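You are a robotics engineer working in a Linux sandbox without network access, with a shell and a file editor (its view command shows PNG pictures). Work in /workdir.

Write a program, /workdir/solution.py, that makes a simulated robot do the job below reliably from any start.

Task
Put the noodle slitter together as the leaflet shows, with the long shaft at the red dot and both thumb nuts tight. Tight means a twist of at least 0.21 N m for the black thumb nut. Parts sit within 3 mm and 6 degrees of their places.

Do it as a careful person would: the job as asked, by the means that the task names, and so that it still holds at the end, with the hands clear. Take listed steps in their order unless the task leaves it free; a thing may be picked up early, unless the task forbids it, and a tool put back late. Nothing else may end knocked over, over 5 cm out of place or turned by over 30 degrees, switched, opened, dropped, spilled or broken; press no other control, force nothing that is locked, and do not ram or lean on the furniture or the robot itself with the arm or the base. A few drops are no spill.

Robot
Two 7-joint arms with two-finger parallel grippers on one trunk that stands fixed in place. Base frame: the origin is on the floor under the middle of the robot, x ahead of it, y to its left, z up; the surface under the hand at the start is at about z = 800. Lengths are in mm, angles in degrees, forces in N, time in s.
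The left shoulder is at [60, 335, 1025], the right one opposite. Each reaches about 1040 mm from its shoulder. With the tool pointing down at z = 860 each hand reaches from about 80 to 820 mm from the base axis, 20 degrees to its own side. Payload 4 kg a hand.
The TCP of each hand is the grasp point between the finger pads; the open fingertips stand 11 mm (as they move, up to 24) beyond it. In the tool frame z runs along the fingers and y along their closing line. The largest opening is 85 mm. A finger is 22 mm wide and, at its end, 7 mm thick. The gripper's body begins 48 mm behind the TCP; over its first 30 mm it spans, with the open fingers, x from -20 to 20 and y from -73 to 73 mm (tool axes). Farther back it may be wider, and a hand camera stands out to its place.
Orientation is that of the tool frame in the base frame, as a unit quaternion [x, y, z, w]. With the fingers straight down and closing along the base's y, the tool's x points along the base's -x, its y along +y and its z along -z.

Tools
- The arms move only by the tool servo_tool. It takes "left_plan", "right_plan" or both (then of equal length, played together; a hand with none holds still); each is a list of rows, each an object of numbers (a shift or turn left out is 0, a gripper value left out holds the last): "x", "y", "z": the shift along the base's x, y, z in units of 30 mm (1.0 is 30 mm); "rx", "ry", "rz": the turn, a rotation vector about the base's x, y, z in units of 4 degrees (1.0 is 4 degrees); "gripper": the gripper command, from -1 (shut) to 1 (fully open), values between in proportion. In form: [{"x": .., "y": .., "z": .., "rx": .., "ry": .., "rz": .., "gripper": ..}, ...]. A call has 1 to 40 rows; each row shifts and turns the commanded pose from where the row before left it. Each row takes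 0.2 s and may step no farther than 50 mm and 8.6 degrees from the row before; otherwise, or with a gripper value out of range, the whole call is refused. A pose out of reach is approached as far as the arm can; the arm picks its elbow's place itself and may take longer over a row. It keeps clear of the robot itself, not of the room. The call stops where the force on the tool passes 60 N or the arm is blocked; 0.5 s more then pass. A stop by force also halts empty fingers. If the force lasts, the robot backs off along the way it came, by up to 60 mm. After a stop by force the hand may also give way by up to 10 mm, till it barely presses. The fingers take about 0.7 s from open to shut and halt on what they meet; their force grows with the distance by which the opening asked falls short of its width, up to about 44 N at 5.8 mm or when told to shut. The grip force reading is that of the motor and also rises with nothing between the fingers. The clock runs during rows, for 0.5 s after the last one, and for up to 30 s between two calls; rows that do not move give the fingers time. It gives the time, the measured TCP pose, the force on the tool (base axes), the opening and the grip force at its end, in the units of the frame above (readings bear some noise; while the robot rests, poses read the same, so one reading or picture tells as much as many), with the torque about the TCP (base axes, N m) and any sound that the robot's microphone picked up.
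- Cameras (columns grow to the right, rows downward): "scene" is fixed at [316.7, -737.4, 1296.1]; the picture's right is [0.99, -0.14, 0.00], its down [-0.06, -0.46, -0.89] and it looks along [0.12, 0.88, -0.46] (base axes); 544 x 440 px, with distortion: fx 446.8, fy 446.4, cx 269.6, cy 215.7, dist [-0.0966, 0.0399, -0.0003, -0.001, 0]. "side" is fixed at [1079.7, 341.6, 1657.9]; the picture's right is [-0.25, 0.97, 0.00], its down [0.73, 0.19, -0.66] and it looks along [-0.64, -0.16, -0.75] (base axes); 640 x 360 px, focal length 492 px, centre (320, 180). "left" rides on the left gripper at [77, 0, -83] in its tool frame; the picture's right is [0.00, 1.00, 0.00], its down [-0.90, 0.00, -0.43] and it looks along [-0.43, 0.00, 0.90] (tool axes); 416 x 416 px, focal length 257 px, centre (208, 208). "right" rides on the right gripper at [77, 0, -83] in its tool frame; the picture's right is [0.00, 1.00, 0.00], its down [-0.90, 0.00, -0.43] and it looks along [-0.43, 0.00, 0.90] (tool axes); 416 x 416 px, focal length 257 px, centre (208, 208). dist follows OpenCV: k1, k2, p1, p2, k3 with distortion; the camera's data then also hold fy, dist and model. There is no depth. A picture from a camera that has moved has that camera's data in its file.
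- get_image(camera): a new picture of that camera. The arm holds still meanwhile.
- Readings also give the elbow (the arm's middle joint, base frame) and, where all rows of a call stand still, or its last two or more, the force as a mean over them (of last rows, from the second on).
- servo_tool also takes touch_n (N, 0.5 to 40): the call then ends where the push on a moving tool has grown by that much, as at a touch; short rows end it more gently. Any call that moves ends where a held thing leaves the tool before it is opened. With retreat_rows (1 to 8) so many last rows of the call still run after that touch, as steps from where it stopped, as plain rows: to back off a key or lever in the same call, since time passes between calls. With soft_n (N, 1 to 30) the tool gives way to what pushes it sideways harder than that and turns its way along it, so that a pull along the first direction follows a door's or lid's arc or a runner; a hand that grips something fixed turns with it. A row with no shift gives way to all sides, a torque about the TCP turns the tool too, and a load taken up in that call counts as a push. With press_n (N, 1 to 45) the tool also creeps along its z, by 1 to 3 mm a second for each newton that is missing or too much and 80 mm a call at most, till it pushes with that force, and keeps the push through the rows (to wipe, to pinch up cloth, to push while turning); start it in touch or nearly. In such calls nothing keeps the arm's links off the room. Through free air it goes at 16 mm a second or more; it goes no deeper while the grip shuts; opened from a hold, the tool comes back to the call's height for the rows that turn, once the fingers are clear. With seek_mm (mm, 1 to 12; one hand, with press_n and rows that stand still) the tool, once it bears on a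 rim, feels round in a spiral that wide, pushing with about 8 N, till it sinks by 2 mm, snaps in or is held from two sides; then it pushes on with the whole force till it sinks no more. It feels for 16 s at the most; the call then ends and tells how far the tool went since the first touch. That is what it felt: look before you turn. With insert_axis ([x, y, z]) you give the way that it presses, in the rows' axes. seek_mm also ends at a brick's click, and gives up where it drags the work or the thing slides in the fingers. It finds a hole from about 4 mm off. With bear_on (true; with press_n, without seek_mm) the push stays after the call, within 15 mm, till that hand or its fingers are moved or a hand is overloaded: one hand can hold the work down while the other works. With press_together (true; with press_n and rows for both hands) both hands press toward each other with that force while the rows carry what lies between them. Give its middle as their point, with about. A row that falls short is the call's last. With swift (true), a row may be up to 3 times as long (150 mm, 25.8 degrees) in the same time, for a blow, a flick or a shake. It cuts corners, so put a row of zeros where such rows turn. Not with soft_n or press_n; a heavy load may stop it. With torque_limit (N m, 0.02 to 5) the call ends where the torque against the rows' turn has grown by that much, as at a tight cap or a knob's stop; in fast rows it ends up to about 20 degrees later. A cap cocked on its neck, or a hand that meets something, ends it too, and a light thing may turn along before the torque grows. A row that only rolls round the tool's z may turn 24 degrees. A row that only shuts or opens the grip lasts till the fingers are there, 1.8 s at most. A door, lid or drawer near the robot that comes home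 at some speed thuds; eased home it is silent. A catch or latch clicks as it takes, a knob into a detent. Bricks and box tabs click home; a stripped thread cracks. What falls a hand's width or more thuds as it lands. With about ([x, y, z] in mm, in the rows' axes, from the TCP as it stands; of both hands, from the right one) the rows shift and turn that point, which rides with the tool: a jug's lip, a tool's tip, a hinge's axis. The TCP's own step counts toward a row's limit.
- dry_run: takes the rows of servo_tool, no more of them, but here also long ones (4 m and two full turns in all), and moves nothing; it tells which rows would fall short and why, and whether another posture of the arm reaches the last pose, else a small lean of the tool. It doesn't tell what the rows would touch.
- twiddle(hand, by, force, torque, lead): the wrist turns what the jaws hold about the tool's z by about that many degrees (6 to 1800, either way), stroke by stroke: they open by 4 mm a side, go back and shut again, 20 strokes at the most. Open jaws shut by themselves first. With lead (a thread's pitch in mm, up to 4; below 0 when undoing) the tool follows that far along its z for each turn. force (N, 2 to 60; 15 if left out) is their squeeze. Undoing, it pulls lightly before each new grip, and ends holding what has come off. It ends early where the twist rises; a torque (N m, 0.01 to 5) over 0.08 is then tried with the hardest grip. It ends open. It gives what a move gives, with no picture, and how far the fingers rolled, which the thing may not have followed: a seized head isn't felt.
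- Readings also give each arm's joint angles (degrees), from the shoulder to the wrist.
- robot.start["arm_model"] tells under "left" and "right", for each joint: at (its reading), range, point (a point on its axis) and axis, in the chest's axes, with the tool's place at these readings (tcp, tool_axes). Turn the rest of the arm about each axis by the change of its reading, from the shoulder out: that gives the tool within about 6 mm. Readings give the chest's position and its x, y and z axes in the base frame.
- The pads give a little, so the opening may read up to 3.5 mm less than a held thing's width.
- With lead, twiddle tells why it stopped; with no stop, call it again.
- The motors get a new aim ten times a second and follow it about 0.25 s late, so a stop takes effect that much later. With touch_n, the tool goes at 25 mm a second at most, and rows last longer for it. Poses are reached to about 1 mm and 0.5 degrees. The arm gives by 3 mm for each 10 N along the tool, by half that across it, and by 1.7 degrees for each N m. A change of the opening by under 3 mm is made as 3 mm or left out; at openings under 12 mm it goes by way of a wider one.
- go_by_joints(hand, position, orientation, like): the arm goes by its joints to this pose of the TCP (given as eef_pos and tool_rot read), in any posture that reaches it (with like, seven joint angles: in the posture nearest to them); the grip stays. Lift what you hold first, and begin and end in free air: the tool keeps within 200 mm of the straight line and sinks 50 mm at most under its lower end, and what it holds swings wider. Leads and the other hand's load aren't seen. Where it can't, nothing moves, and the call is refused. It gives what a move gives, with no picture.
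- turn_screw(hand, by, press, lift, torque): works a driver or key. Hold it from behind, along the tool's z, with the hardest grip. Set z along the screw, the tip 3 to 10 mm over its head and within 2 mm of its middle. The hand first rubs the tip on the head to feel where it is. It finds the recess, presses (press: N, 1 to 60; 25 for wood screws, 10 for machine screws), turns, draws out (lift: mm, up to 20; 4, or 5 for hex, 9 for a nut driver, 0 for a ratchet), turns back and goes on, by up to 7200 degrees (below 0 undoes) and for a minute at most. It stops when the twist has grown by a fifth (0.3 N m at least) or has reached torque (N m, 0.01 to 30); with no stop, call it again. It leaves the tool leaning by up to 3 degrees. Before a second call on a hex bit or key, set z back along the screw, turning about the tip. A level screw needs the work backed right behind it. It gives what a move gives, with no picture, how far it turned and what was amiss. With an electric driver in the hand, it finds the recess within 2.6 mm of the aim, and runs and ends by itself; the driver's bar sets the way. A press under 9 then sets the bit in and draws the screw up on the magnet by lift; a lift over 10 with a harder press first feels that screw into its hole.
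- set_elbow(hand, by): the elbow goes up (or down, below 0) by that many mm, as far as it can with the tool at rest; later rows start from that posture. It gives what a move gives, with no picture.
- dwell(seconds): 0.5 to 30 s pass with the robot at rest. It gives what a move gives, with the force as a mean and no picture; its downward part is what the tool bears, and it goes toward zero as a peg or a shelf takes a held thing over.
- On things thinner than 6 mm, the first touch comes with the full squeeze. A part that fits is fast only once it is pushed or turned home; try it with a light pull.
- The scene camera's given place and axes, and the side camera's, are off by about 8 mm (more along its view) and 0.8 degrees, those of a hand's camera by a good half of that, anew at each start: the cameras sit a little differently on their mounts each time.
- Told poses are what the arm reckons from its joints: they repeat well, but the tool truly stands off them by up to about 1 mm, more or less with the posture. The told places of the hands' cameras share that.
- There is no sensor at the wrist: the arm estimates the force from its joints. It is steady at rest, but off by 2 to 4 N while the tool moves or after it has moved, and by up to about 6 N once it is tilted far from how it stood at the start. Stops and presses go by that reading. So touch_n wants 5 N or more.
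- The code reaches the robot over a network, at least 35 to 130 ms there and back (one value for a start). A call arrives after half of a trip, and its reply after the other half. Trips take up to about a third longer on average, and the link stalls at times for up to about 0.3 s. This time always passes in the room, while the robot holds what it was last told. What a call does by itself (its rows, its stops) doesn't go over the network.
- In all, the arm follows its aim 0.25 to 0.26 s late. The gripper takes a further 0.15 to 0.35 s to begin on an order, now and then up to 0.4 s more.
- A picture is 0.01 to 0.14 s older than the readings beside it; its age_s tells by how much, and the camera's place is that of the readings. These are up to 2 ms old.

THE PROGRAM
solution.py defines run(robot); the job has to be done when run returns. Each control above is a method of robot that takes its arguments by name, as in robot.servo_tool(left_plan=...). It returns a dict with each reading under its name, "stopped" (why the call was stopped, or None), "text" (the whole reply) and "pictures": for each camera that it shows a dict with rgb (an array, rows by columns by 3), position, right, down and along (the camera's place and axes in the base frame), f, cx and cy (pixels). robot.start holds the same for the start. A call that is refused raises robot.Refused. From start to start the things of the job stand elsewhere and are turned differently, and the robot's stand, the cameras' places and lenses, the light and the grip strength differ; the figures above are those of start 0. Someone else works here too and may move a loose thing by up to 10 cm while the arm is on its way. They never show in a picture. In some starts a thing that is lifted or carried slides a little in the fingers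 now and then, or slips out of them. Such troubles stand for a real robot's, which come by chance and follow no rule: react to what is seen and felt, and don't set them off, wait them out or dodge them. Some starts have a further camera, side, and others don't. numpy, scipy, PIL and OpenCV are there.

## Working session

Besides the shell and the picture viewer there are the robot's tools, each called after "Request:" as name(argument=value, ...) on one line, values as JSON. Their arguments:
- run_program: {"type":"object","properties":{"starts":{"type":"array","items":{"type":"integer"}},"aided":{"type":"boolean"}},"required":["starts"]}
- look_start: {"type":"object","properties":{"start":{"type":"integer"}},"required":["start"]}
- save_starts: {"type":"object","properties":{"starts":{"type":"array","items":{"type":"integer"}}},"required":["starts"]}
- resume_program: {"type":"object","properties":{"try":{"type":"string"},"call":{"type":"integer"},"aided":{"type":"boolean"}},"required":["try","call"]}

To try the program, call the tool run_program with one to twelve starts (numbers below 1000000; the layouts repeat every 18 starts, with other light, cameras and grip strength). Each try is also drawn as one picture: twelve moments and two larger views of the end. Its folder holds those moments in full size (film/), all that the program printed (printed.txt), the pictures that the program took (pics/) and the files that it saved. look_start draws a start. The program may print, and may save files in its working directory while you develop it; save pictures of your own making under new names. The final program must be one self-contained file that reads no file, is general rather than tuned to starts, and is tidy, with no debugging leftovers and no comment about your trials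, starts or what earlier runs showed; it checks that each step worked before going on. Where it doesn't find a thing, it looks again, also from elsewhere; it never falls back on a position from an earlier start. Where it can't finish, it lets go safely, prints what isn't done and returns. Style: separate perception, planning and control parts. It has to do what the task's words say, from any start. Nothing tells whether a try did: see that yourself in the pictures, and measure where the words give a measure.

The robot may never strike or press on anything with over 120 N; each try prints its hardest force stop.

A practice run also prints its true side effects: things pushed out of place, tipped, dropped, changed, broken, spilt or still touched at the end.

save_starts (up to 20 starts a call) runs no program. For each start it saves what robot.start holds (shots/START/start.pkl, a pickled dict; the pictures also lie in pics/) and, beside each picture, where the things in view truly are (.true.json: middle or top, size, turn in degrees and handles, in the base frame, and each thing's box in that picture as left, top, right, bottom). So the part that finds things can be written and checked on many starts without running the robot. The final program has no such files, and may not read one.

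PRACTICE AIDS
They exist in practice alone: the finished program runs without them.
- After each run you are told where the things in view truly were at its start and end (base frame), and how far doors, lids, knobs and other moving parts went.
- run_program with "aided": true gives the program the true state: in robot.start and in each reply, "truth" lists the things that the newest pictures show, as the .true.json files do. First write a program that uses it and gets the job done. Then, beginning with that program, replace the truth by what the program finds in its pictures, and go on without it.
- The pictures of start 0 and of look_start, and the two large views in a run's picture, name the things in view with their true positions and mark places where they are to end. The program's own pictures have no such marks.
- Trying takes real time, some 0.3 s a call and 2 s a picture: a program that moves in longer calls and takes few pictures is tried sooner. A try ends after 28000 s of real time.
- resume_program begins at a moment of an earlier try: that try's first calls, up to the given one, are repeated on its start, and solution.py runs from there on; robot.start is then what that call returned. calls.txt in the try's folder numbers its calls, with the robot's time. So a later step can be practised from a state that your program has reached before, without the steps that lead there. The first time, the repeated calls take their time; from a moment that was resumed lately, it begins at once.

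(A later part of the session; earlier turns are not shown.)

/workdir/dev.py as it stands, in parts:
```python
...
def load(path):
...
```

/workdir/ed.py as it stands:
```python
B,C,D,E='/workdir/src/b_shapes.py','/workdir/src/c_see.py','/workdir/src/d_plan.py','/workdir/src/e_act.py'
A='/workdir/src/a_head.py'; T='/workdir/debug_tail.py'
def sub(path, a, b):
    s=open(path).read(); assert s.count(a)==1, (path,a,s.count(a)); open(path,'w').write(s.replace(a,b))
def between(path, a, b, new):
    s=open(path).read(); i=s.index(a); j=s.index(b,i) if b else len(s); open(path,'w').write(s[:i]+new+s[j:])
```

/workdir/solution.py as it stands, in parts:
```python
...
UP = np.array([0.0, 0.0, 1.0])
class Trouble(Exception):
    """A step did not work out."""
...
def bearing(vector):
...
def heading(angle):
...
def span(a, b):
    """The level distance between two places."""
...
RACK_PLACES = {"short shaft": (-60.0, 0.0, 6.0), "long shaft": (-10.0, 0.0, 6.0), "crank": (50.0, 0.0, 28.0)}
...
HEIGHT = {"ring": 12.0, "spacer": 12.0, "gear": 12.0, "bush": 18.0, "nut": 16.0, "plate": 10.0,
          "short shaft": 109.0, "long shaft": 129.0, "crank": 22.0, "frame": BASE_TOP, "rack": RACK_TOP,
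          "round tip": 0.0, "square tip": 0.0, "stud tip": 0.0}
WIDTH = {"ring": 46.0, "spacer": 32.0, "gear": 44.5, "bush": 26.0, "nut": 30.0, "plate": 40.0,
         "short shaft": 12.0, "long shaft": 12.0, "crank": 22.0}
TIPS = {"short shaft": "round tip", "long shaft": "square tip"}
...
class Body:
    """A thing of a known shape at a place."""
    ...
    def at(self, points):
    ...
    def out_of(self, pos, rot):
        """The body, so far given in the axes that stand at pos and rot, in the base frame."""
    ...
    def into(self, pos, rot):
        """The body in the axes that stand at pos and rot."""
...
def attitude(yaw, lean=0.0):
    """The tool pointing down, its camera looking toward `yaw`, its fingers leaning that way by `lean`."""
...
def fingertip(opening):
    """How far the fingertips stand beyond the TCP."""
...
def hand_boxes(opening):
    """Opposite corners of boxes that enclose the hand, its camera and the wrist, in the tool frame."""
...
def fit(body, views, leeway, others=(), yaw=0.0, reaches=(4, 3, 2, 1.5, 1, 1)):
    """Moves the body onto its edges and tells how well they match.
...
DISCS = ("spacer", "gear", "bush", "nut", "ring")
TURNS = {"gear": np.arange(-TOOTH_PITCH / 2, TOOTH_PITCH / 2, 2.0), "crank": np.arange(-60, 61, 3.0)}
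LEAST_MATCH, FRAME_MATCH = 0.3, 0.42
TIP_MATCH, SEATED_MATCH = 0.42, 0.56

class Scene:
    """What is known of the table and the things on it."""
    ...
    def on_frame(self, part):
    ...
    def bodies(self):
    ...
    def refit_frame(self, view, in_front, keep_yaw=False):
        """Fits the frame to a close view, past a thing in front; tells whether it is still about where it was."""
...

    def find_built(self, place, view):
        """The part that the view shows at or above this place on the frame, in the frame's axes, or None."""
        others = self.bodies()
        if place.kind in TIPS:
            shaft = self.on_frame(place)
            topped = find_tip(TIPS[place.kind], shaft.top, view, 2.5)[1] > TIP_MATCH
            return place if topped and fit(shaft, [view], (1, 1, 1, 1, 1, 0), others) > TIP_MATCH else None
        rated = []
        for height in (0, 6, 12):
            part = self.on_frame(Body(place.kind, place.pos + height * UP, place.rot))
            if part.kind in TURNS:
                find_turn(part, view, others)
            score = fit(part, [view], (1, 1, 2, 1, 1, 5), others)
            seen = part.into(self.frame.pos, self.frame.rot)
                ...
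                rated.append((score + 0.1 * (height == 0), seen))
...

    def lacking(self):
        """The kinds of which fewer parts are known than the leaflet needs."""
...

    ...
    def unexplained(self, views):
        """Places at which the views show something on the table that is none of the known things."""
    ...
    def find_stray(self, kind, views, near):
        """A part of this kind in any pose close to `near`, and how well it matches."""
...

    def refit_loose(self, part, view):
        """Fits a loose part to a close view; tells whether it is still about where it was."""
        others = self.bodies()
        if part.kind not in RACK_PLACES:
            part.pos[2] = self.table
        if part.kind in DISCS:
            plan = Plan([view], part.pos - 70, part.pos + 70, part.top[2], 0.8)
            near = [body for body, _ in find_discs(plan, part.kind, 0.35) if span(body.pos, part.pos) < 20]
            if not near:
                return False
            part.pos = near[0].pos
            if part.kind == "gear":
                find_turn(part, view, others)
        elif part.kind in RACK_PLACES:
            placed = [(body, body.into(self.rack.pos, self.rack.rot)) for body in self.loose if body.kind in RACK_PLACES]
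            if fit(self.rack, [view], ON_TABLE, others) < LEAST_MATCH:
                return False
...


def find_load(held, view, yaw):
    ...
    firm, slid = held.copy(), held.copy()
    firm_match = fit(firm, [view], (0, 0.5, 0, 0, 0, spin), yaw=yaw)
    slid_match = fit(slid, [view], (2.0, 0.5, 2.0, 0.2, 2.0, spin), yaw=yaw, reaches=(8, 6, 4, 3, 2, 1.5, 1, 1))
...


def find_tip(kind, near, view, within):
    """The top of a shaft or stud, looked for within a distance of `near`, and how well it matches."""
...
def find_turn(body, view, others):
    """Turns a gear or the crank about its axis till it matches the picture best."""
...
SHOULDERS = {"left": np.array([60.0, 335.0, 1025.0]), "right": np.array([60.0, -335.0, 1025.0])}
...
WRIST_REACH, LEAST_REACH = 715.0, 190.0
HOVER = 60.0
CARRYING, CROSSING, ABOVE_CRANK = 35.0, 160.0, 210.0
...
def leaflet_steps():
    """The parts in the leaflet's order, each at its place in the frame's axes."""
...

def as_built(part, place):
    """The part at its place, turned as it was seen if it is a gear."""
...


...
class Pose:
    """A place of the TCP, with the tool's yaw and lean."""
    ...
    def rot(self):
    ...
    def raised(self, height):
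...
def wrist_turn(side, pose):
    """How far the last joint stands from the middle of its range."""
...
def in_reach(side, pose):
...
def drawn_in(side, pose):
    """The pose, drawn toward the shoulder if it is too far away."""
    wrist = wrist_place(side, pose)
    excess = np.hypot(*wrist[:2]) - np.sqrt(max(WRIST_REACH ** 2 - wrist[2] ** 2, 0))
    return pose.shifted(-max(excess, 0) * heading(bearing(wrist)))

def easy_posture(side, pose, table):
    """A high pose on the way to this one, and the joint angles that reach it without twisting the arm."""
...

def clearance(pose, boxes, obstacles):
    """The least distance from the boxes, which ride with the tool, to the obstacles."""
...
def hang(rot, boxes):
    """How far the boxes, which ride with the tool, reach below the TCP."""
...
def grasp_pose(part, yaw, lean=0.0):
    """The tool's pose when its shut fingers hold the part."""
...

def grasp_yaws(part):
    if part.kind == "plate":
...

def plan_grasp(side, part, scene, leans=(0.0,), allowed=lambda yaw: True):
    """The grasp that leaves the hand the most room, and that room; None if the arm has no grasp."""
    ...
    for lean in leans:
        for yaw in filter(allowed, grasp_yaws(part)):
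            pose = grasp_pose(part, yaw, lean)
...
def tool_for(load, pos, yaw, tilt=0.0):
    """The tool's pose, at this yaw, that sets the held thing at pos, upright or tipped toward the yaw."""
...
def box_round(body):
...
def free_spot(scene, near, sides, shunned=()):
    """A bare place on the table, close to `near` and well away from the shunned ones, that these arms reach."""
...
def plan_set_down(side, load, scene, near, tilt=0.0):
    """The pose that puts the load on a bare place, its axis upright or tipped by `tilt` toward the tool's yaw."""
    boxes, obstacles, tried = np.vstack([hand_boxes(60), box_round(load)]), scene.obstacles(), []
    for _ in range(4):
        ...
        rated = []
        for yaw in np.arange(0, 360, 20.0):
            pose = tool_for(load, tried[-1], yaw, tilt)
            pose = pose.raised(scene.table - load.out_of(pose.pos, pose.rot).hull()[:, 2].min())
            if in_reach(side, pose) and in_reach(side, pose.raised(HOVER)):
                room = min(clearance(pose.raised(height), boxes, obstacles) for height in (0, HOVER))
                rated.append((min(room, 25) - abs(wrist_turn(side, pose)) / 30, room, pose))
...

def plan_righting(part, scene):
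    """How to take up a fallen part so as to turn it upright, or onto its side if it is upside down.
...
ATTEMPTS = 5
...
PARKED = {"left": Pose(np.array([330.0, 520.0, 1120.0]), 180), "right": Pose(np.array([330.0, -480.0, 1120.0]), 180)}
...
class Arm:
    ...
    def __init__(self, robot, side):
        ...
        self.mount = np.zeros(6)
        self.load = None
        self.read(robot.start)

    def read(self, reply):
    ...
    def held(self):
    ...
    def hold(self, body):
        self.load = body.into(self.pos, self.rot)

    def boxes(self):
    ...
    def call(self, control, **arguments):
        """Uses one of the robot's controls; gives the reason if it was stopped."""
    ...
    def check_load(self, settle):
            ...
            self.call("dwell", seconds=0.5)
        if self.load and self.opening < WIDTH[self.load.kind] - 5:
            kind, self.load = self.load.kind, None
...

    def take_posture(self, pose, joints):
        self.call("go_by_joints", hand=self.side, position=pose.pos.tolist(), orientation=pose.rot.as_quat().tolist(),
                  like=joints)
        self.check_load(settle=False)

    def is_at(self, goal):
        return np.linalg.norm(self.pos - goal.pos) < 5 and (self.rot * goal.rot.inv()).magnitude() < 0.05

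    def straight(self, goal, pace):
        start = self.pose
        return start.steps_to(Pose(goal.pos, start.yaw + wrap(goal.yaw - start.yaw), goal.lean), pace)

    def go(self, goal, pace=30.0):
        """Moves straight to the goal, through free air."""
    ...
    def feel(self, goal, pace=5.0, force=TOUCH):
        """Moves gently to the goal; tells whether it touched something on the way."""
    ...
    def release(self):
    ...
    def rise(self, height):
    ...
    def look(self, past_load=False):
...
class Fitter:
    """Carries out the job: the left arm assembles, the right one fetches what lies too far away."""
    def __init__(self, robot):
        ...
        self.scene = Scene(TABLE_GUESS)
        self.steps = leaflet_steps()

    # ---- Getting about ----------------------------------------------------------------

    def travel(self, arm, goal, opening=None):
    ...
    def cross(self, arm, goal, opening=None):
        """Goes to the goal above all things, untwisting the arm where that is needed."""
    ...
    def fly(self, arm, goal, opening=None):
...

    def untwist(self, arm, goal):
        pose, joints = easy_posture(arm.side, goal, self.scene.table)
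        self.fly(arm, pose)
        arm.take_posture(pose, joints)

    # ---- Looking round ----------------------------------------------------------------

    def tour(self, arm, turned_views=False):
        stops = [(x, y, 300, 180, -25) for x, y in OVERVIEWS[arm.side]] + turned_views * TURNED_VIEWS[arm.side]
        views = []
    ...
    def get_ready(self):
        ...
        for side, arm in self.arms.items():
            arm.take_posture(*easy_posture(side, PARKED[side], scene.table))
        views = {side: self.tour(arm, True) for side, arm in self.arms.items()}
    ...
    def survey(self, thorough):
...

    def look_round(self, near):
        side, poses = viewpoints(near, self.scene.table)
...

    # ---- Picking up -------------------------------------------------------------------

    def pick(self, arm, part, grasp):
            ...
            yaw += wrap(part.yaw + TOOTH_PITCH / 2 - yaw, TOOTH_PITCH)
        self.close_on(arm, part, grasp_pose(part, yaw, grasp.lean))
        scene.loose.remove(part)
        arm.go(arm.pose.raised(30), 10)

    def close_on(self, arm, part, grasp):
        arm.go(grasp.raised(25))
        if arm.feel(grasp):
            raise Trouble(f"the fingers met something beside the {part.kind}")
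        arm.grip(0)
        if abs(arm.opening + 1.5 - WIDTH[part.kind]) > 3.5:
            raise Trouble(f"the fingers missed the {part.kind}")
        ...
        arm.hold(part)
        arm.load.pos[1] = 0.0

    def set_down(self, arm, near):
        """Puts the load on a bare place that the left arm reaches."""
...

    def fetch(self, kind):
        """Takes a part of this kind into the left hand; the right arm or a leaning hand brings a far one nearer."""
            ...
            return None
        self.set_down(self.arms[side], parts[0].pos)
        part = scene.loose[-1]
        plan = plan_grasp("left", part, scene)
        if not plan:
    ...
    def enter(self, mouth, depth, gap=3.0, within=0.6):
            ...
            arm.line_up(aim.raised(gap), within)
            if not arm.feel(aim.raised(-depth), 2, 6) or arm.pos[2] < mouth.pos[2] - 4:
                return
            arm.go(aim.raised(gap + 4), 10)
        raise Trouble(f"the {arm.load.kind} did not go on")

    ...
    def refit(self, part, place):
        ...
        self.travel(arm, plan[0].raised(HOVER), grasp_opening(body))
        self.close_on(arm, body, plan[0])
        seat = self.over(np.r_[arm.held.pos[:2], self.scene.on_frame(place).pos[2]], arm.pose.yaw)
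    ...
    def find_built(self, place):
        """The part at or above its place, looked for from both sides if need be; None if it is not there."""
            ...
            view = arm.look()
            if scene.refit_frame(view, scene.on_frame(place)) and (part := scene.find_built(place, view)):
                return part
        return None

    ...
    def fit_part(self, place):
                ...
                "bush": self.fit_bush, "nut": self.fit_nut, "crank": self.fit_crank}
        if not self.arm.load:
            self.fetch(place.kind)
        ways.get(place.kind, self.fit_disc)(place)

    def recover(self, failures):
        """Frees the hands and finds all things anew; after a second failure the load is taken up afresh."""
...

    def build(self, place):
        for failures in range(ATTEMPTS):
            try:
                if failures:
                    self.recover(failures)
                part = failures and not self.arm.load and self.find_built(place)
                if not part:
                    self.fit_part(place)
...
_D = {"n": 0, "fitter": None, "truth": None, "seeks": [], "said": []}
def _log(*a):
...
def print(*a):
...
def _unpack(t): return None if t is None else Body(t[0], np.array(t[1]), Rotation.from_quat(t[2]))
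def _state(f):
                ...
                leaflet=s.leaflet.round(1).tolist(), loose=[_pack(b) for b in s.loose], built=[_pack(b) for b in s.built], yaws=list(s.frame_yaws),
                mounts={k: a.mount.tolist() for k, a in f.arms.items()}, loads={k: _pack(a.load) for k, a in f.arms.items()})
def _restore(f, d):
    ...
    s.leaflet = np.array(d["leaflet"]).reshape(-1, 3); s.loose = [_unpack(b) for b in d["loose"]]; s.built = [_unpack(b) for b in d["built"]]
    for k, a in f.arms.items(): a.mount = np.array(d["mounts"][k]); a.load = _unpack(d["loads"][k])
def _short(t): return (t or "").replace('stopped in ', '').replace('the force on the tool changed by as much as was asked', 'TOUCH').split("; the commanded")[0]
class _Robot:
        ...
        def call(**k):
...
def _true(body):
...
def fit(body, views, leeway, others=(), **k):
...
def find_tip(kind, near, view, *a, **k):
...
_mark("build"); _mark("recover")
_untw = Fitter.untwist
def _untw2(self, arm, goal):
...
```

```bash
cd /workdir && cat > e2.py <<'E'
from ed import *
# ---------------- planning
between(D,'def plan_righting(part, scene):',None,'''def stands_right(part, table):
    """Whether a loose part stands on the table the way that it is to be fitted."""
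    return part.tilt < (15 if part.kind == "crank" else 5) and part.hull()[:, 2].min() < table + 3


def holds(kind):
    """The places at which the fingers can take a fallen part, in its own axes, and its width there."""
    if kind == "crank":
        return [((0, 0, 9), WIDTH[kind]), ((60, 0, 38), 18.4)]
    if kind in TIPS:
        return [((0, 0, z), WIDTH[kind]) for z in (62, 78, 46)]
    return [((0, 0, {"bush": 13.5, "nut": 10.5}.get(kind, HEIGHT[kind] / 2)), WIDTH[kind])]


@dataclass
class Righting:
    """A way to take up a fallen part, and the tilt with which it can be put down from that hold."""
    side: str
    grasp: Pose
    hold: tuple
    width: float
    tilt: float


def plan_righting(part, scene):
    """How to turn a fallen part upright, or onto its side if it is upside down."""
    axis, hull, best = part.rot.apply(UP), part.hull(), (-np.inf, None)
    slight = part.tilt < (35 if part.kind in ("plate", "crank") else 6) or part.tilt > 174
    yaws = grasp_yaws(part) if slight else [bearing(axis), bearing(axis) + 180]
    obstacles = scene.obstacles(but=part)
    for (hold, width), yaw, lean in product(holds(part.kind), yaws, np.arange(-56, 37, 4.0)):
        tilt = np.degrees(np.arctan2(axis @ heading(yaw), axis[2]))
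        tilt_left = 0.0 if abs(tilt) < 125 else np.copysign(90, tilt)
        last_lean = lean + tilt - tilt_left
        if not -56 <= last_lean <= (56 if part.kind in TIPS else 36):
            continue
        place, (cos, sin, _) = part.at(hold), heading(lean)
        beside = hull[np.linalg.norm(np.cross(hull - place, axis), axis=1) > width / 2 + 2]
        in_the_way = np.vstack([obstacles, beside]) if part.kind == "crank" else obstacles
        for off_middle in (0, 4, -4, 8, -8):
            depth = min(4.0, (place[2] - hull[:, 2].min() - 1.5 - 11 * abs(sin) + off_middle * sin) / cos)
            grasp = Pose(place - attitude(yaw, lean).apply([off_middle, 0, fingertip(width) - depth]), yaw, lean)
            for side in SHOULDERS:
                merit = (3 * min(depth, 11 - abs(off_middle)) - abs(off_middle) / 4 - abs(lean + last_lean) / 40
                         - 2 * (side != "left") - abs(wrist_turn(side, grasp)) / 200)
                if depth > 1 and merit + 10 > best[0] and in_reach(side, grasp) and in_reach(side, grasp.raised(HOVER)):
                    room = min(clearance(grasp.raised(height), hand_boxes(width + 14), in_the_way)
                               for height in (0, HOVER / 2, HOVER))
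                    if room > 0.5 and merit + min(room, 10) > best[0]:
                        best = merit + min(room, 10), Righting(side, grasp, hold, width, tilt_left)
    if not best[1]:
        raise Trouble(f"there is no way to take up the fallen {part.kind}")
    return best[1]


def viewpoints(near, table, lowest, obstacles):
    """The arm that best looks at a place from all round, and its poses for that, each as low as is safe."""
    rounds = {side: [] for side in SHOULDERS}
    for side, turn in product(SHOULDERS, (50, 135, 225, 310)):
        yaw = bearing(near - SHOULDERS[side]) + turn
        poses = [drawn_in(side, Pose(np.r_[near[:2], table + height] - (0.55 * height - 32) * heading(yaw), yaw))
                 for height in np.arange(lowest, 260, 30)]
        rounds[side] += [pose for pose in poses
                         if in_reach(side, pose) and clearance(pose, hand_boxes(85), obstacles) > 20][:1]
    side = max(rounds, key=lambda side: len(rounds[side]) - abs(span(near, SHOULDERS[side]) - 450) / 100
               + (side == "left"))
    return side, rounds[side]
''')
sub(D,'np.sqrt(max(WRIST_REACH ** 2 - wrist[2] ** 2, 0))','np.sqrt(max((WRIST_REACH - 1) ** 2 - wrist[2] ** 2, 0))')
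between(D,'def easy_posture','def clearance','''def easy_posture(side, way, table):
    """A high pose at this bearing from the shoulder, and the joint angles that reach it without twisting the arm."""
    place = np.r_[(SHOULDERS[side] + 400 * heading(way))[:2], table + 340]
    return Pose(place, way + 180), [-way if side == "left" else way, 15, 0, 80, 0, 85, 0]


''')
sub(D,'''        for yaw in np.arange(0, 360, 20.0):
            pose = tool_for(load, tried[-1], yaw, tilt)
            pose = pose.raised(scene.table - load.out_of(pose.pos, pose.rot).hull()[:, 2].min())
''','''        for yaw in np.arange(0, 360, 20.0):
            pose = tool_for(load, tried[-1], yaw, tilt)
            lowest = min(load.out_of(pose.pos, pose.rot).hull()[:, 2].min(), pose.pos[2] - hang(pose.rot, boxes[:-1]))
            pose = pose.raised(scene.table - lowest)
''')
sub(D,'boxes, obstacles, tried = np.vstack([hand_boxes(60), box_round(load)]), scene.obstacles(), []','boxes = np.vstack([hand_boxes(WIDTH[load.kind]), hand_boxes(WIDTH[load.kind] + 16), box_round(load)])\n    obstacles, tried = scene.obstacles(), []')
sub(D,'def plan_grasp(side, part, scene, leans=(0.0,), allowed=lambda yaw: True):','def plan_grasp(side, part, scene, leans=(0.0,)):')
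sub(D,'filter(allowed, grasp_yaws(part))','grasp_yaws(part)')

# ---------------- perception
between(C,'    def find_built(self, place, view):','    def lacking','''    def find_built(self, place, view, least):
        """The part that the view shows at or above this place on the frame, in the frame's axes, or None."""
        others = self.bodies()
        if place.kind in TIPS:
            shaft = self.on_frame(place)
            tip_match = find_tip(TIPS[place.kind], shaft.top, view, 2.5)[1]
            return place if min(tip_match, fit(shaft, [view], (1, 1, 1, 1, 1, 0), others)) > 0.8 * least else None
        rated = []
        for height in (0, 6, 12) if place.kind == "nut" else (0, 12):
            part = self.on_frame(Body(place.kind, place.pos + height * UP, place.rot))
            if part.kind in TURNS:
                find_turn(part, view, others)
            score = fit(part, [view], (1, 1, 2, 1, 1, 5), others)
            seen = part.into(self.frame.pos, self.frame.rot)
            if score > least and span(seen.pos, place.pos) < 4 and -5 < seen.pos[2] - place.pos[2] < 16:
                rated.append((score + 0.15 * (height == 0), seen))
        return max(rated, key=lambda pair: pair[0])[1] if rated else None

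''')
sub(C,'TIP_MATCH, SEATED_MATCH = 0.42, 0.56','EXPECTED_MATCH, SURE_MATCH = 0.38, 0.54')
sub(C,'''        if part.kind not in RACK_PLACES:
            part.pos[2] = self.table
        if part.kind in DISCS:
''','''        if part.kind in DISCS:
''')
sub(C,'''        elif part.kind in RACK_PLACES:
            placed = [(body, body.into(self.rack.pos, self.rack.rot)) for body in self.loose if body.kind in RACK_PLACES]
''','''        elif self.in_rack(part):
            placed = [(body, body.into(self.rack.pos, self.rack.rot)) for body in self.loose if self.in_rack(body)]
''')
sub(C,'''    def refit_loose(self, part, view):''','''    def in_rack(self, part):
        return part.kind in RACK_PLACES and part.hull()[:, 2].min() > self.table + 4

    def refit_loose(self, part, view):''')
sub(C,'''            part.pos = near[0].pos
''','''            part.pos = np.r_[near[0].pos[:2], self.table]
''')
sub(C,'''    firm_match = fit(firm, [view], (0, 0.5, 0, 0, 0, spin), yaw=yaw)''','''    firm_match = fit(firm, [view], (0, 0.5, 0.1 * (held.kind == "gear"), 0, 0, spin), yaw=yaw)''')

# ---------------- control
sub(E,'''        self.load = None
        self.read(robot.start)''','''        self.load, self.load_width = None, 0.0
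        self.read(robot.start)''')
sub(E,'''        self.load = body.into(self.pos, self.rot)
''','''        self.load, self.load_width = body.into(self.pos, self.rot), self.opening
''')
sub(E,'self.opening < WIDTH[self.load.kind] - 5:','self.opening < self.load_width / 2:')
between(E,'    def take_posture','    def is_at','''    def take_posture(self, pose, joints):
        """Goes to the pose with about these joint angles; tells whether the robot found a way."""
        try:
            self.read(self.robot.go_by_joints(hand=self.side, position=pose.pos.tolist(),
                                              orientation=pose.rot.as_quat().tolist(), like=joints))
        except self.robot.Refused:
            return False
        self.check_load(settle=False)
        return True

''')
between(E,'    def untwist','    # ---- Looking round','''    def untwist(self, arm, goal):
        way = bearing(goal.pos - SHOULDERS[arm.side])
        for turn in (0, 25, -25):
            pose, joints = easy_posture(arm.side, way + turn, self.scene.table)
            self.fly(arm, pose)
            if arm.take_posture(pose, joints):
                return

''')
sub(E,'arm.take_posture(*easy_posture(side, PARKED[side], scene.table))','arm.take_posture(*easy_posture(side, bearing(PARKED[side].pos - SHOULDERS[side]), scene.table))')
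sub(E,'''        self.steps = leaflet_steps()
''','''        self.steps = leaflet_steps()
        self.entered = False
        self.last_seen = []
''')
between(E,'    def look_round','    # ---- Picking up','''    def look_round(self, near, lowest, obstacles):
        side, poses = viewpoints(near, self.scene.table, lowest, obstacles)
        views = []
        for pose in poses:
            self.travel(self.arms[side], pose, 85)
            views.append(self.arms[side].look())
        return views

    def examine(self, near, kinds):
        """A part of one of these kinds that lies about here in any pose, or None."""
        scene = self.scene
        views = self.look_round(near, ABOVE_CRANK - 20, scene.obstacles())
        score, part = max((scene.find_stray(kind, views, near) for kind in set(kinds)), key=lambda pair: pair[0])
        if score < LEAST_MATCH:
            return None
        views = self.look_round(part.middle, 70, np.vstack([scene.obstacles(), part.hull()]))
        score, part = scene.find_stray(part.kind, views, part.middle)
        return part if score > STRAY_MATCH else None

''')
sub(C,'EXPECTED_MATCH, SURE_MATCH = 0.38, 0.54','EXPECTED_MATCH, SURE_MATCH, STRAY_MATCH = 0.38, 0.54, 0.4')
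sub(E,'''        self.close_on(arm, part, grasp_pose(part, yaw, grasp.lean))
        scene.loose.remove(part)
        arm.go(arm.pose.raised(30), 10)

    def close_on(self, arm, part, grasp):
        arm.go(grasp.raised(25))
''','''        self.close_on(arm, part, grasp_pose(part, yaw, grasp.lean), WIDTH[part.kind])
        self.lift(arm, part)

    def lift(self, arm, part):
        self.scene.loose.remove(part)
        arm.go(arm.pose.raised(30), 10)

    def close_on(self, arm, part, grasp, width, hold=(0, 0, 0)):
        """Lowers the open fingers round the part and shuts them; they centre it at `hold`, in its own axes."""
        arm.go(grasp.raised(25))
''')
sub(E,'if abs(arm.opening + 1.5 - WIDTH[part.kind]) > 3.5:','if abs(arm.opening + 1.5 - width) > 3.5:')
sub(E,'arm.load.pos[1] = 0.0','arm.load.pos[1] -= arm.load.at(hold)[1]')
sub(E,'self.close_on(arm, body, plan[0])','self.close_on(arm, body, plan[0], WIDTH[part.kind])')
between(E,'    def set_down','    def fetch','''    def set_down(self, arm, near, tilt=0.0):
        """Puts the load on a bare place that the left arm reaches; gives it as it stands there."""
        goal = plan_set_down(arm.side, arm.load, self.scene, near, tilt)
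        self.travel(arm, goal.raised(20))
        arm.feel(goal.raised(-8), 2, 6)
        part = arm.held
        part.pos[2] += self.scene.table - part.hull()[:, 2].min()
        arm.release()
        self.scene.loose.append(part)
        arm.go(arm.pose.raised(HOVER), 15)
        return part

    def set_right(self, part):
        """Turns a fallen part, by a quarter turn at a time, till it is seen to stand upright on the table."""
        scene = self.scene
        for _ in range(ATTEMPTS):
            scene.loose.append(part)
            if stands_right(part, scene.table):
                return
            way = plan_righting(part, scene)
            arm = self.arms[way.side]
            self.travel(arm, way.grasp.raised(HOVER), way.width + 14)
            self.close_on(arm, part, way.grasp, way.width, way.hold)
            self.lift(arm, part)
            part = self.set_down(arm, part.pos, way.tilt)
            scene.loose.remove(part)
            if not (part := self.examine(part.middle, [part.kind])):
                break
        raise Trouble("a fallen part could not be set upright")

    def gather(self, known, views):
        """Looks closely at parts that are not where they were known to be, and searches for those that lack."""
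        scene = self.scene
        moved = [part for part in scene.loose if not any(alike(part, other) for other in known)]
        gone = [part for part in known if part.kind in RACK_PLACES and part.kind in scene.lacking()]
        scene.loose = [part for part in scene.loose if part not in moved]
        places = [part.middle for part in moved + gone] + [place for place, _ in scene.unexplained(views)[:4]]
        for near in places + [scene.frame.at((x, 0, 0)) for x in (50, -50)]:
            if scene.lacking() and (part := self.examine(near, scene.lacking())):
                self.set_right(part)

''')
sub(E,'''        self.set_down(self.arms[side], parts[0].pos)
        part = scene.loose[-1]
''','''        part = self.set_down(self.arms[side], parts[0].pos)
''')
sub(E,'''            if not arm.feel(aim.raised(-depth), 2, 6) or arm.pos[2] < mouth.pos[2] - 4:
                return
''','''            if not arm.feel(aim.raised(-depth), 2, 6) or arm.pos[2] < mouth.pos[2] - 4:
                self.entered = True
                return
''')
sub(E,'''            if scene.refit_frame(view, scene.on_frame(place)) and (part := scene.find_built(place, view)):
                return part
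''','''            if scene.refit_frame(view, scene.on_frame(place)):
                if part := scene.find_built(place, view, EXPECTED_MATCH if self.entered else SURE_MATCH):
                    return part
''')
sub(E,'''        if not self.arm.load:
            self.fetch(place.kind)
''','''        self.entered = False
        if not self.arm.load:
            self.fetch(place.kind)
''')
between(E,'    def recover','    def build','''    def recover(self, place, failures):
        """Finds all things anew; gives the part if it is on the frame. A load that failed twice is put down."""
        scene = self.scene
        for arm in self.arms.values():
            if not arm.load:
                arm.release()
        known = scene.loose
        views = self.survey(thorough=failures > 1)
        for arm in self.arms.values():
            if arm.load and (failures > 1 or arm is not self.arm):
                known.append(self.set_down(arm, arm.pos))
        if self.arm.load:
            return None
        part = self.find_built(place) if place.kind in scene.lacking() else None
        if not part:
            self.gather(known, views)
        return part

''')
sub(E,'''                if failures:
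                    self.recover(failures)
                part = failures and not self.arm.load and self.find_built(place)
''','''                part = failures and self.recover(place, failures)
''')
sub(E,'''        self.last_seen = []
''','')
sub(D,'def as_built','''def alike(part, other):
    return part.kind == other.kind and span(part.pos, other.pos) < 8 and abs(part.tilt - other.tilt) < 5


def as_built''')
sub(T,'''_untw = Fitter.untwist''','''_stray = Scene.find_stray
def _stray2(self, kind, views, near):
    s, b = _stray(self, kind, views, near); alt = {}
    for q, w in self.rated[1:]:
        k = int(round(w.tilt / 10) * 10); alt[k] = max(alt.get(k, 0), round(q, 2))
    _log(f"STRAY {kind} {_D['n']} {np.round(near).tolist()} views {[v.n for v in views]} {s:.2f}", b and f"{b.middle} tilt {b.tilt:.0f} to {bearing(b.rot.apply(UP)):.0f} {_true(b)}", sorted(alt.items(), key=lambda p: -p[1])[:4])
    return s, b
Scene.find_stray = _stray2
_unex = Scene.unexplained
def _unex2(self, views):
    r = _unex(self, views); _log("  PLACES", [(p[:2].round().tolist(), round(s, 2)) for p, s in r[:7]]); return r
Scene.unexplained = _unex2
_right = plan_righting
def plan_righting(part, scene):
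    w = _right(part, scene); _log(f"  RIGHTING {part.kind} tilt {part.tilt:.0f}: {w}"); return w
_setd = Fitter.set_down
def _setd2(self, arm, near, tilt=0.0):
    b = _setd(self, arm, near, tilt); _log(f"  #{_D['n']} SET DOWN {b.kind} {b.middle} tilt {b.tilt:.0f} lean {arm.pose.lean:.0f}"); return b
Fitter.set_down = _setd2
_untw = Fitter.untwist''')
sub(T,'''mounts={k:''','''entered=f.entered, mounts={k:''')
sub(T,'''a.load = _unpack(d["loads"][k])''','''a.load = _unpack(d["loads"][k]); a.load_width = a.opening
    f.entered = d.get("entered", False)''')
E
python3 e2.py && cat > x_drop2.py <<'E'
def _assemble(self):
    """practice only: drop parts on purpose and let the recovery set them right"""
    arm, scene = self.arm, self.scene
    rng = np.random.default_rng(int(scene.frame.pos[0] * 10) % 1000)
    for kind in KINDS:
        place = next(p for p in self.steps if p.kind == kind)
        try:
            with open("states.pkl", "ab") as fh: pickle.dump((_D["n"], _state(self)), fh)
            _log(f"== call {_D['n']} DROPTEST {kind}")
            self.fetch(kind)
            spot = free_spot(scene, scene.frame.pos + [-60, 0, 0], ["left"])
            yaw, tilt, z = bearing(spot - SHOULDERS["left"]) + 180 + rng.uniform(-60, 60), rng.uniform(25, 45), rng.uniform(50, 100)
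            if kind in TIPS: z, tilt = 12, 30
            self.travel(arm, tool_for(arm.load, spot + z * UP, yaw, tilt if kind != "plate" else 10))
            arm.release(); arm.call("dwell", seconds=2); arm.rise(60)
            _log("DROP", kind, _D["n"], spot)
        except Trouble as t:
            _log("trouble", kind, t); arm.release()
        for failures in (1, 2):
            try:
                with open("states.pkl", "ab") as fh: pickle.dump((_D["n"], _state(self)), fh)
                for a in self.arms.values():
                    if a.load: self.set_down(a, a.pos)
                    a.release()
                known = scene.loose; keep = [p for p in known if p.kind in RACK_PLACES and not scene.in_rack(p) and stands_right(p, scene.table)]
                views = self.survey(False); scene.loose += keep
                self.gather(known, views)
                print("RESULT", kind, "lacking", scene.lacking())
                if not scene.lacking(): break
            except Trouble as t:
                print("trouble", kind, t)
KINDS = ("bush", "nut", "crank", "short shaft", "long shaft")
Fitter.assemble = _assemble
E
python3 build.py dev x_drop2.py && python3 -m pyflakes solution.py 2>/dev/null | head
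```

```text
(no output)
```

```bash
cd /workdir && cat > e3.py <<'E'
from ed import *
between(E,'        moved = [part for part in scene.loose','        for near in places','''        moved = [part for part in scene.loose
                 if not scene.in_rack(part) and not any(alike(part, other) for other in known)]
        scene.loose = [part for part in scene.loose if part not in moved]
        for part in moved:
            self.set_right(self.examine(part.middle, [part.kind]) or part)
        places = [part.middle for part in known if part.kind in RACK_PLACES and part.kind in scene.lacking()]
        places += [place for place, _ in scene.unexplained(views)[:4]]
''')
E
python3 e3.py && python3 build.py dev x_drop2.py
```

```text
(no output)
```

Request:
run_program(starts=[37,38,39], aided=true)

```text
start 37: the program ran to its end; ended at 1327 s after 503 calls; force stops 0; side effects: none; picture: runs/017_start37/film.png
truly, at the start (base frame, mm): slitter frame middle [563.0, 165.0, 865.0], turned 3.0 degrees; short shaft middle [611.0, 427.0, 861.0], turned -93.0 degrees; long shaft middle [608.0, 378.0, 871.0], turned -93.0 degrees; steel slitting ring middle [335.0, 209.0, 806.0], turned -110.0 degrees; blue spacer middle [383.0, 132.0, 806.0], turned 65.0 degrees; steel slitting ring middle [455.0, 389.0, 806.0], turned -11.0 degrees; blue spacer middle [624.0, -188.0, 806.0], turned 114.0 degrees; steel slitting ring middle [365.0, 314.0, 806.0], turned -127.0 degrees; blue spacer middle [361.0, -159.0, 806.0], turned -132.0 degrees; steel slitting ring middle [523.0, 497.0, 806.0], turned -9.0 degrees; blue spacer middle [436.0, -255.0, 806.0], turned -37.0 degrees; steel slitting ring middle [441.0, 564.0, 806.0], turned -135.0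 degrees; blue spacer middle [451.0, -3.0, 806.0], turned 8.0 degrees; red gear middle [588.0, -89.0, 806.0], turned 14.0 degrees; red gear middle [409.0, -372.0, 806.0], turned 147.0 degrees; bearing plate middle [614.0, -318.0, 805.0], turned 83.0 degrees
truly, at the end (base frame, mm): slitter frame middle [563.0, 165.0, 865.0], turned 3.0 degrees; short shaft middle [611.0, 428.0, 861.0], turned -93.0 degrees; long shaft middle [609.0, 378.0, 871.0], turned -93.0 degrees; steel slitting ring middle [335.0, 209.0, 806.0], turned -110.0 degrees; blue spacer middle [383.0, 132.0, 806.0], turned 65.0 degrees; steel slitting ring middle [455.0, 389.0, 806.0], turned -11.0 degrees; blue spacer middle [624.0, -188.0, 806.0], turned 114.0 degrees; steel slitting ring middle [365.0, 314.0, 806.0], turned -127.0 degrees; blue spacer middle [361.0, -159.0, 806.0], turned -132.0 degrees; steel slitting ring middle [523.0, 497.0, 806.0], turned -9.0 degrees; blue spacer middle [436.0, -255.0, 806.0], turned -37.0 degrees; steel slitting ring middle [441.0, 564.0, 806.0], turned -135.0 degrees; blue spacer middle [452.0, -3.0, 806.0], turned 8.0 degrees; red gear middle [588.0, -89.0, 806.0], turned 14.0 degrees; red gear middle [409.0, -372.0, 806.0], turned 147.0 degrees; bearing plate middle [614.0, -318.0, 805.0], turned 83.0 degrees
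#252 trouble nut there is no way to take up the fallen bush
#302 trouble crank there is no way to take up the fallen bush
#341 trouble crank there is no way to take up the fallen bush
#381 trouble short shaft there is no way to take up the fallen bush
#421 trouble short shaft there is no way to take up the fallen bush
#461 trouble long shaft there is no way to take up the fallen bush
#500 trouble long shaft there is no way to take up the fallen bush
#503 Not fitted: short shaft, long shaft, ring, spacer, ring, spacer, ring, spacer, ring, spacer, ring, spacer, gea
END calls 503 t 1327.2 pecks [] untwists 14

start 38: the program ran to its end; ended at 1290 s after 452 calls; force stops 1, the hardest at 79 N; side effects: none; picture: runs/017_start38/film.png
truly, at the start (base frame, mm): slitter frame middle [431.0, 238.0, 865.0], turned -67.0 degrees; short shaft middle [563.0, 588.0, 861.0], turned -77.0 degrees; long shaft middle [573.0, 539.0, 871.0], turned -77.0 degrees; steel slitting ring middle [243.0, 433.0, 806.0], turned 151.0 degrees; blue spacer middle [616.0, 170.0, 806.0], turned -21.0 degrees; steel slitting ring middle [364.0, 582.0, 806.0], turned 84.0 degrees; blue spacer middle [453.0, 87.0, 806.0], turned -90.0 degrees; steel slitting ring middle [295.0, 592.0, 806.0], turned -85.0 degrees; blue spacer middle [271.0, 180.0, 806.0], turned 45.0 degrees; steel slitting ring middle [363.0, 670.0, 806.0], turned -12.0 degrees; blue spacer middle [283.0, -51.0, 806.0], turned 112.0 degrees; steel slitting ring middle [346.0, 442.0, 806.0], turned -69.0 degrees; blue spacer middle [376.0, 69.0, 806.0], turned 71.0 degrees; red gear middle [548.0, 37.0, 806.0], turned 147.0 degrees; red gear middle [269.0, 111.0, 806.0], turned 54.0 degrees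; bearing plate middle [443.0, -68.0, 805.0], turned 76.0 degrees
truly, at the end (base frame, mm): slitter frame middle [431.0, 238.0, 865.0], turned -67.0 degrees; short shaft middle [564.0, 591.0, 861.0], turned -76.0 degrees; long shaft middle [578.0, 544.0, 871.0], turned -88.0 degrees; steel slitting ring middle [243.0, 433.0, 806.0], turned 151.0 degrees; blue spacer middle [616.0, 170.0, 806.0], turned -21.0 degrees; steel slitting ring middle [364.0, 582.0, 806.0], turned 84.0 degrees; blue spacer middle [453.0, 87.0, 806.0], turned -90.0 degrees; steel slitting ring middle [295.0, 592.0, 806.0], turned -85.0 degrees; blue spacer middle [271.0, 180.0, 806.0], turned 45.0 degrees; steel slitting ring middle [363.0, 670.0, 806.0], turned -12.0 degrees; blue spacer middle [283.0, -51.0, 806.0], turned 112.0 degrees; steel slitting ring middle [346.0, 442.0, 806.0], turned -69.0 degrees; blue spacer middle [376.0, 69.0, 806.0], turned 71.0 degrees; red gear middle [548.0, 37.0, 806.0], turned 147.0 degrees; red gear middle [269.0, 111.0, 806.0], turned 54.0 degrees; bearing plate middle [443.0, -68.0, 805.0], turned 76.0 degrees
#193 trouble nut there is no way to take up the fallen nut
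#298 trouble crank the left arm was stopped: stopped in row 19 (left hand): the force on the tool passed its limit 
#327 trouble crank the right arm does not get there
#358 trouble short shaft the right arm does not get there
#388 trouble short shaft the right arm does not get there
#419 trouble long shaft the right arm does not get there
#449 trouble long shaft the right arm does not get there
#452 Not fitted: short shaft, long shaft, ring, spacer, ring, spacer, ring, spacer, ring, spacer, ring, spacer, gea
END calls 452 t 1290.2 pecks [] untwists 16

start 39: the program ran to its end; ended at 1553 s after 441 calls; force stops 0; side effects: none; picture: runs/017_start39/film.png
truly, at the start (base frame, mm): slitter frame middle [429.0, 92.0, 865.0], turned 78.0 degrees; short shaft middle [484.0, 576.0, 861.0], turned -86.0 degrees; long shaft middle [488.0, 526.0, 871.0], turned -86.0 degrees; steel slitting ring middle [606.0, 327.0, 806.0], turned -63.0 degrees; blue spacer middle [442.0, -119.0, 806.0], turned -53.0 degrees; steel slitting ring middle [399.0, 525.0, 806.0], turned -124.0 degrees; blue spacer middle [265.0, 7.0, 806.0], turned -66.0 degrees; steel slitting ring middle [244.0, 606.0, 806.0], turned 11.0 degrees; blue spacer middle [320.0, 115.0, 806.0], turned 104.0 degrees; steel slitting ring middle [387.0, 380.0, 806.0], turned 149.0 degrees; blue spacer middle [438.0, 268.0, 806.0], turned 68.0 degrees; steel slitting ring middle [578.0, 404.0, 806.0], turned -11.0 degrees; blue spacer middle [479.0, -198.0, 806.0], turned -169.0 degrees; red gear middle [582.0, 101.0, 806.0], turned 96.0 degrees; red gear middle [370.0, -160.0, 806.0], turned -48.0 degrees; bearing plate middle [580.0, -44.0, 805.0], turned -92.0 degrees
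truly, at the end (base frame, mm): slitter frame middle [429.0, 92.0, 865.0], turned 78.0 degrees; short shaft middle [484.0, 576.0, 861.0], turned -86.0 degrees; long shaft middle [488.0, 526.0, 871.0], turned -86.0 degrees; steel slitting ring middle [606.0, 327.0, 806.0], turned -63.0 degrees; blue spacer middle [442.0, -119.0, 806.0], turned -53.0 degrees; steel slitting ring middle [399.0, 525.0, 806.0], turned -124.0 degrees; blue spacer middle [265.0, 7.0, 806.0], turned -66.0 degrees; steel slitting ring middle [244.0, 606.0, 806.0], turned 11.0 degrees; blue spacer middle [320.0, 115.0, 806.0], turned 104.0 degrees; steel slitting ring middle [387.0, 380.0, 806.0], turned 149.0 degrees; blue spacer middle [438.0, 268.0, 806.0], turned 68.0 degrees; steel slitting ring middle [578.0, 404.0, 806.0], turned -11.0 degrees; blue spacer middle [479.0, -198.0, 806.0], turned -169.0 degrees; red gear middle [582.0, 101.0, 806.0], turned 96.0 degrees; red gear middle [370.0, -160.0, 806.0], turned -48.0 degrees; bearing plate middle [580.0, -44.0, 805.0], turned -92.0 degrees
#172 RESULT nut lacking []
#239 trouble crank there is no way to take up the fallen crank
#278 trouble crank there is no way to take up the fallen crank
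#318 trouble short shaft there is no way to take up the fallen crank
#359 trouble short shaft there is no way to take up the fallen crank
#399 trouble long shaft there is no way to take up the fallen crank
#438 trouble long shaft there is no way to take up the fallen crank
#441 Not fitted: short shaft, long shaft, ring, spacer, ring, spacer, ring, spacer, ring, spacer, ring, spacer, gea
END calls 441 t 1552.7 pecks [] untwists 11
```

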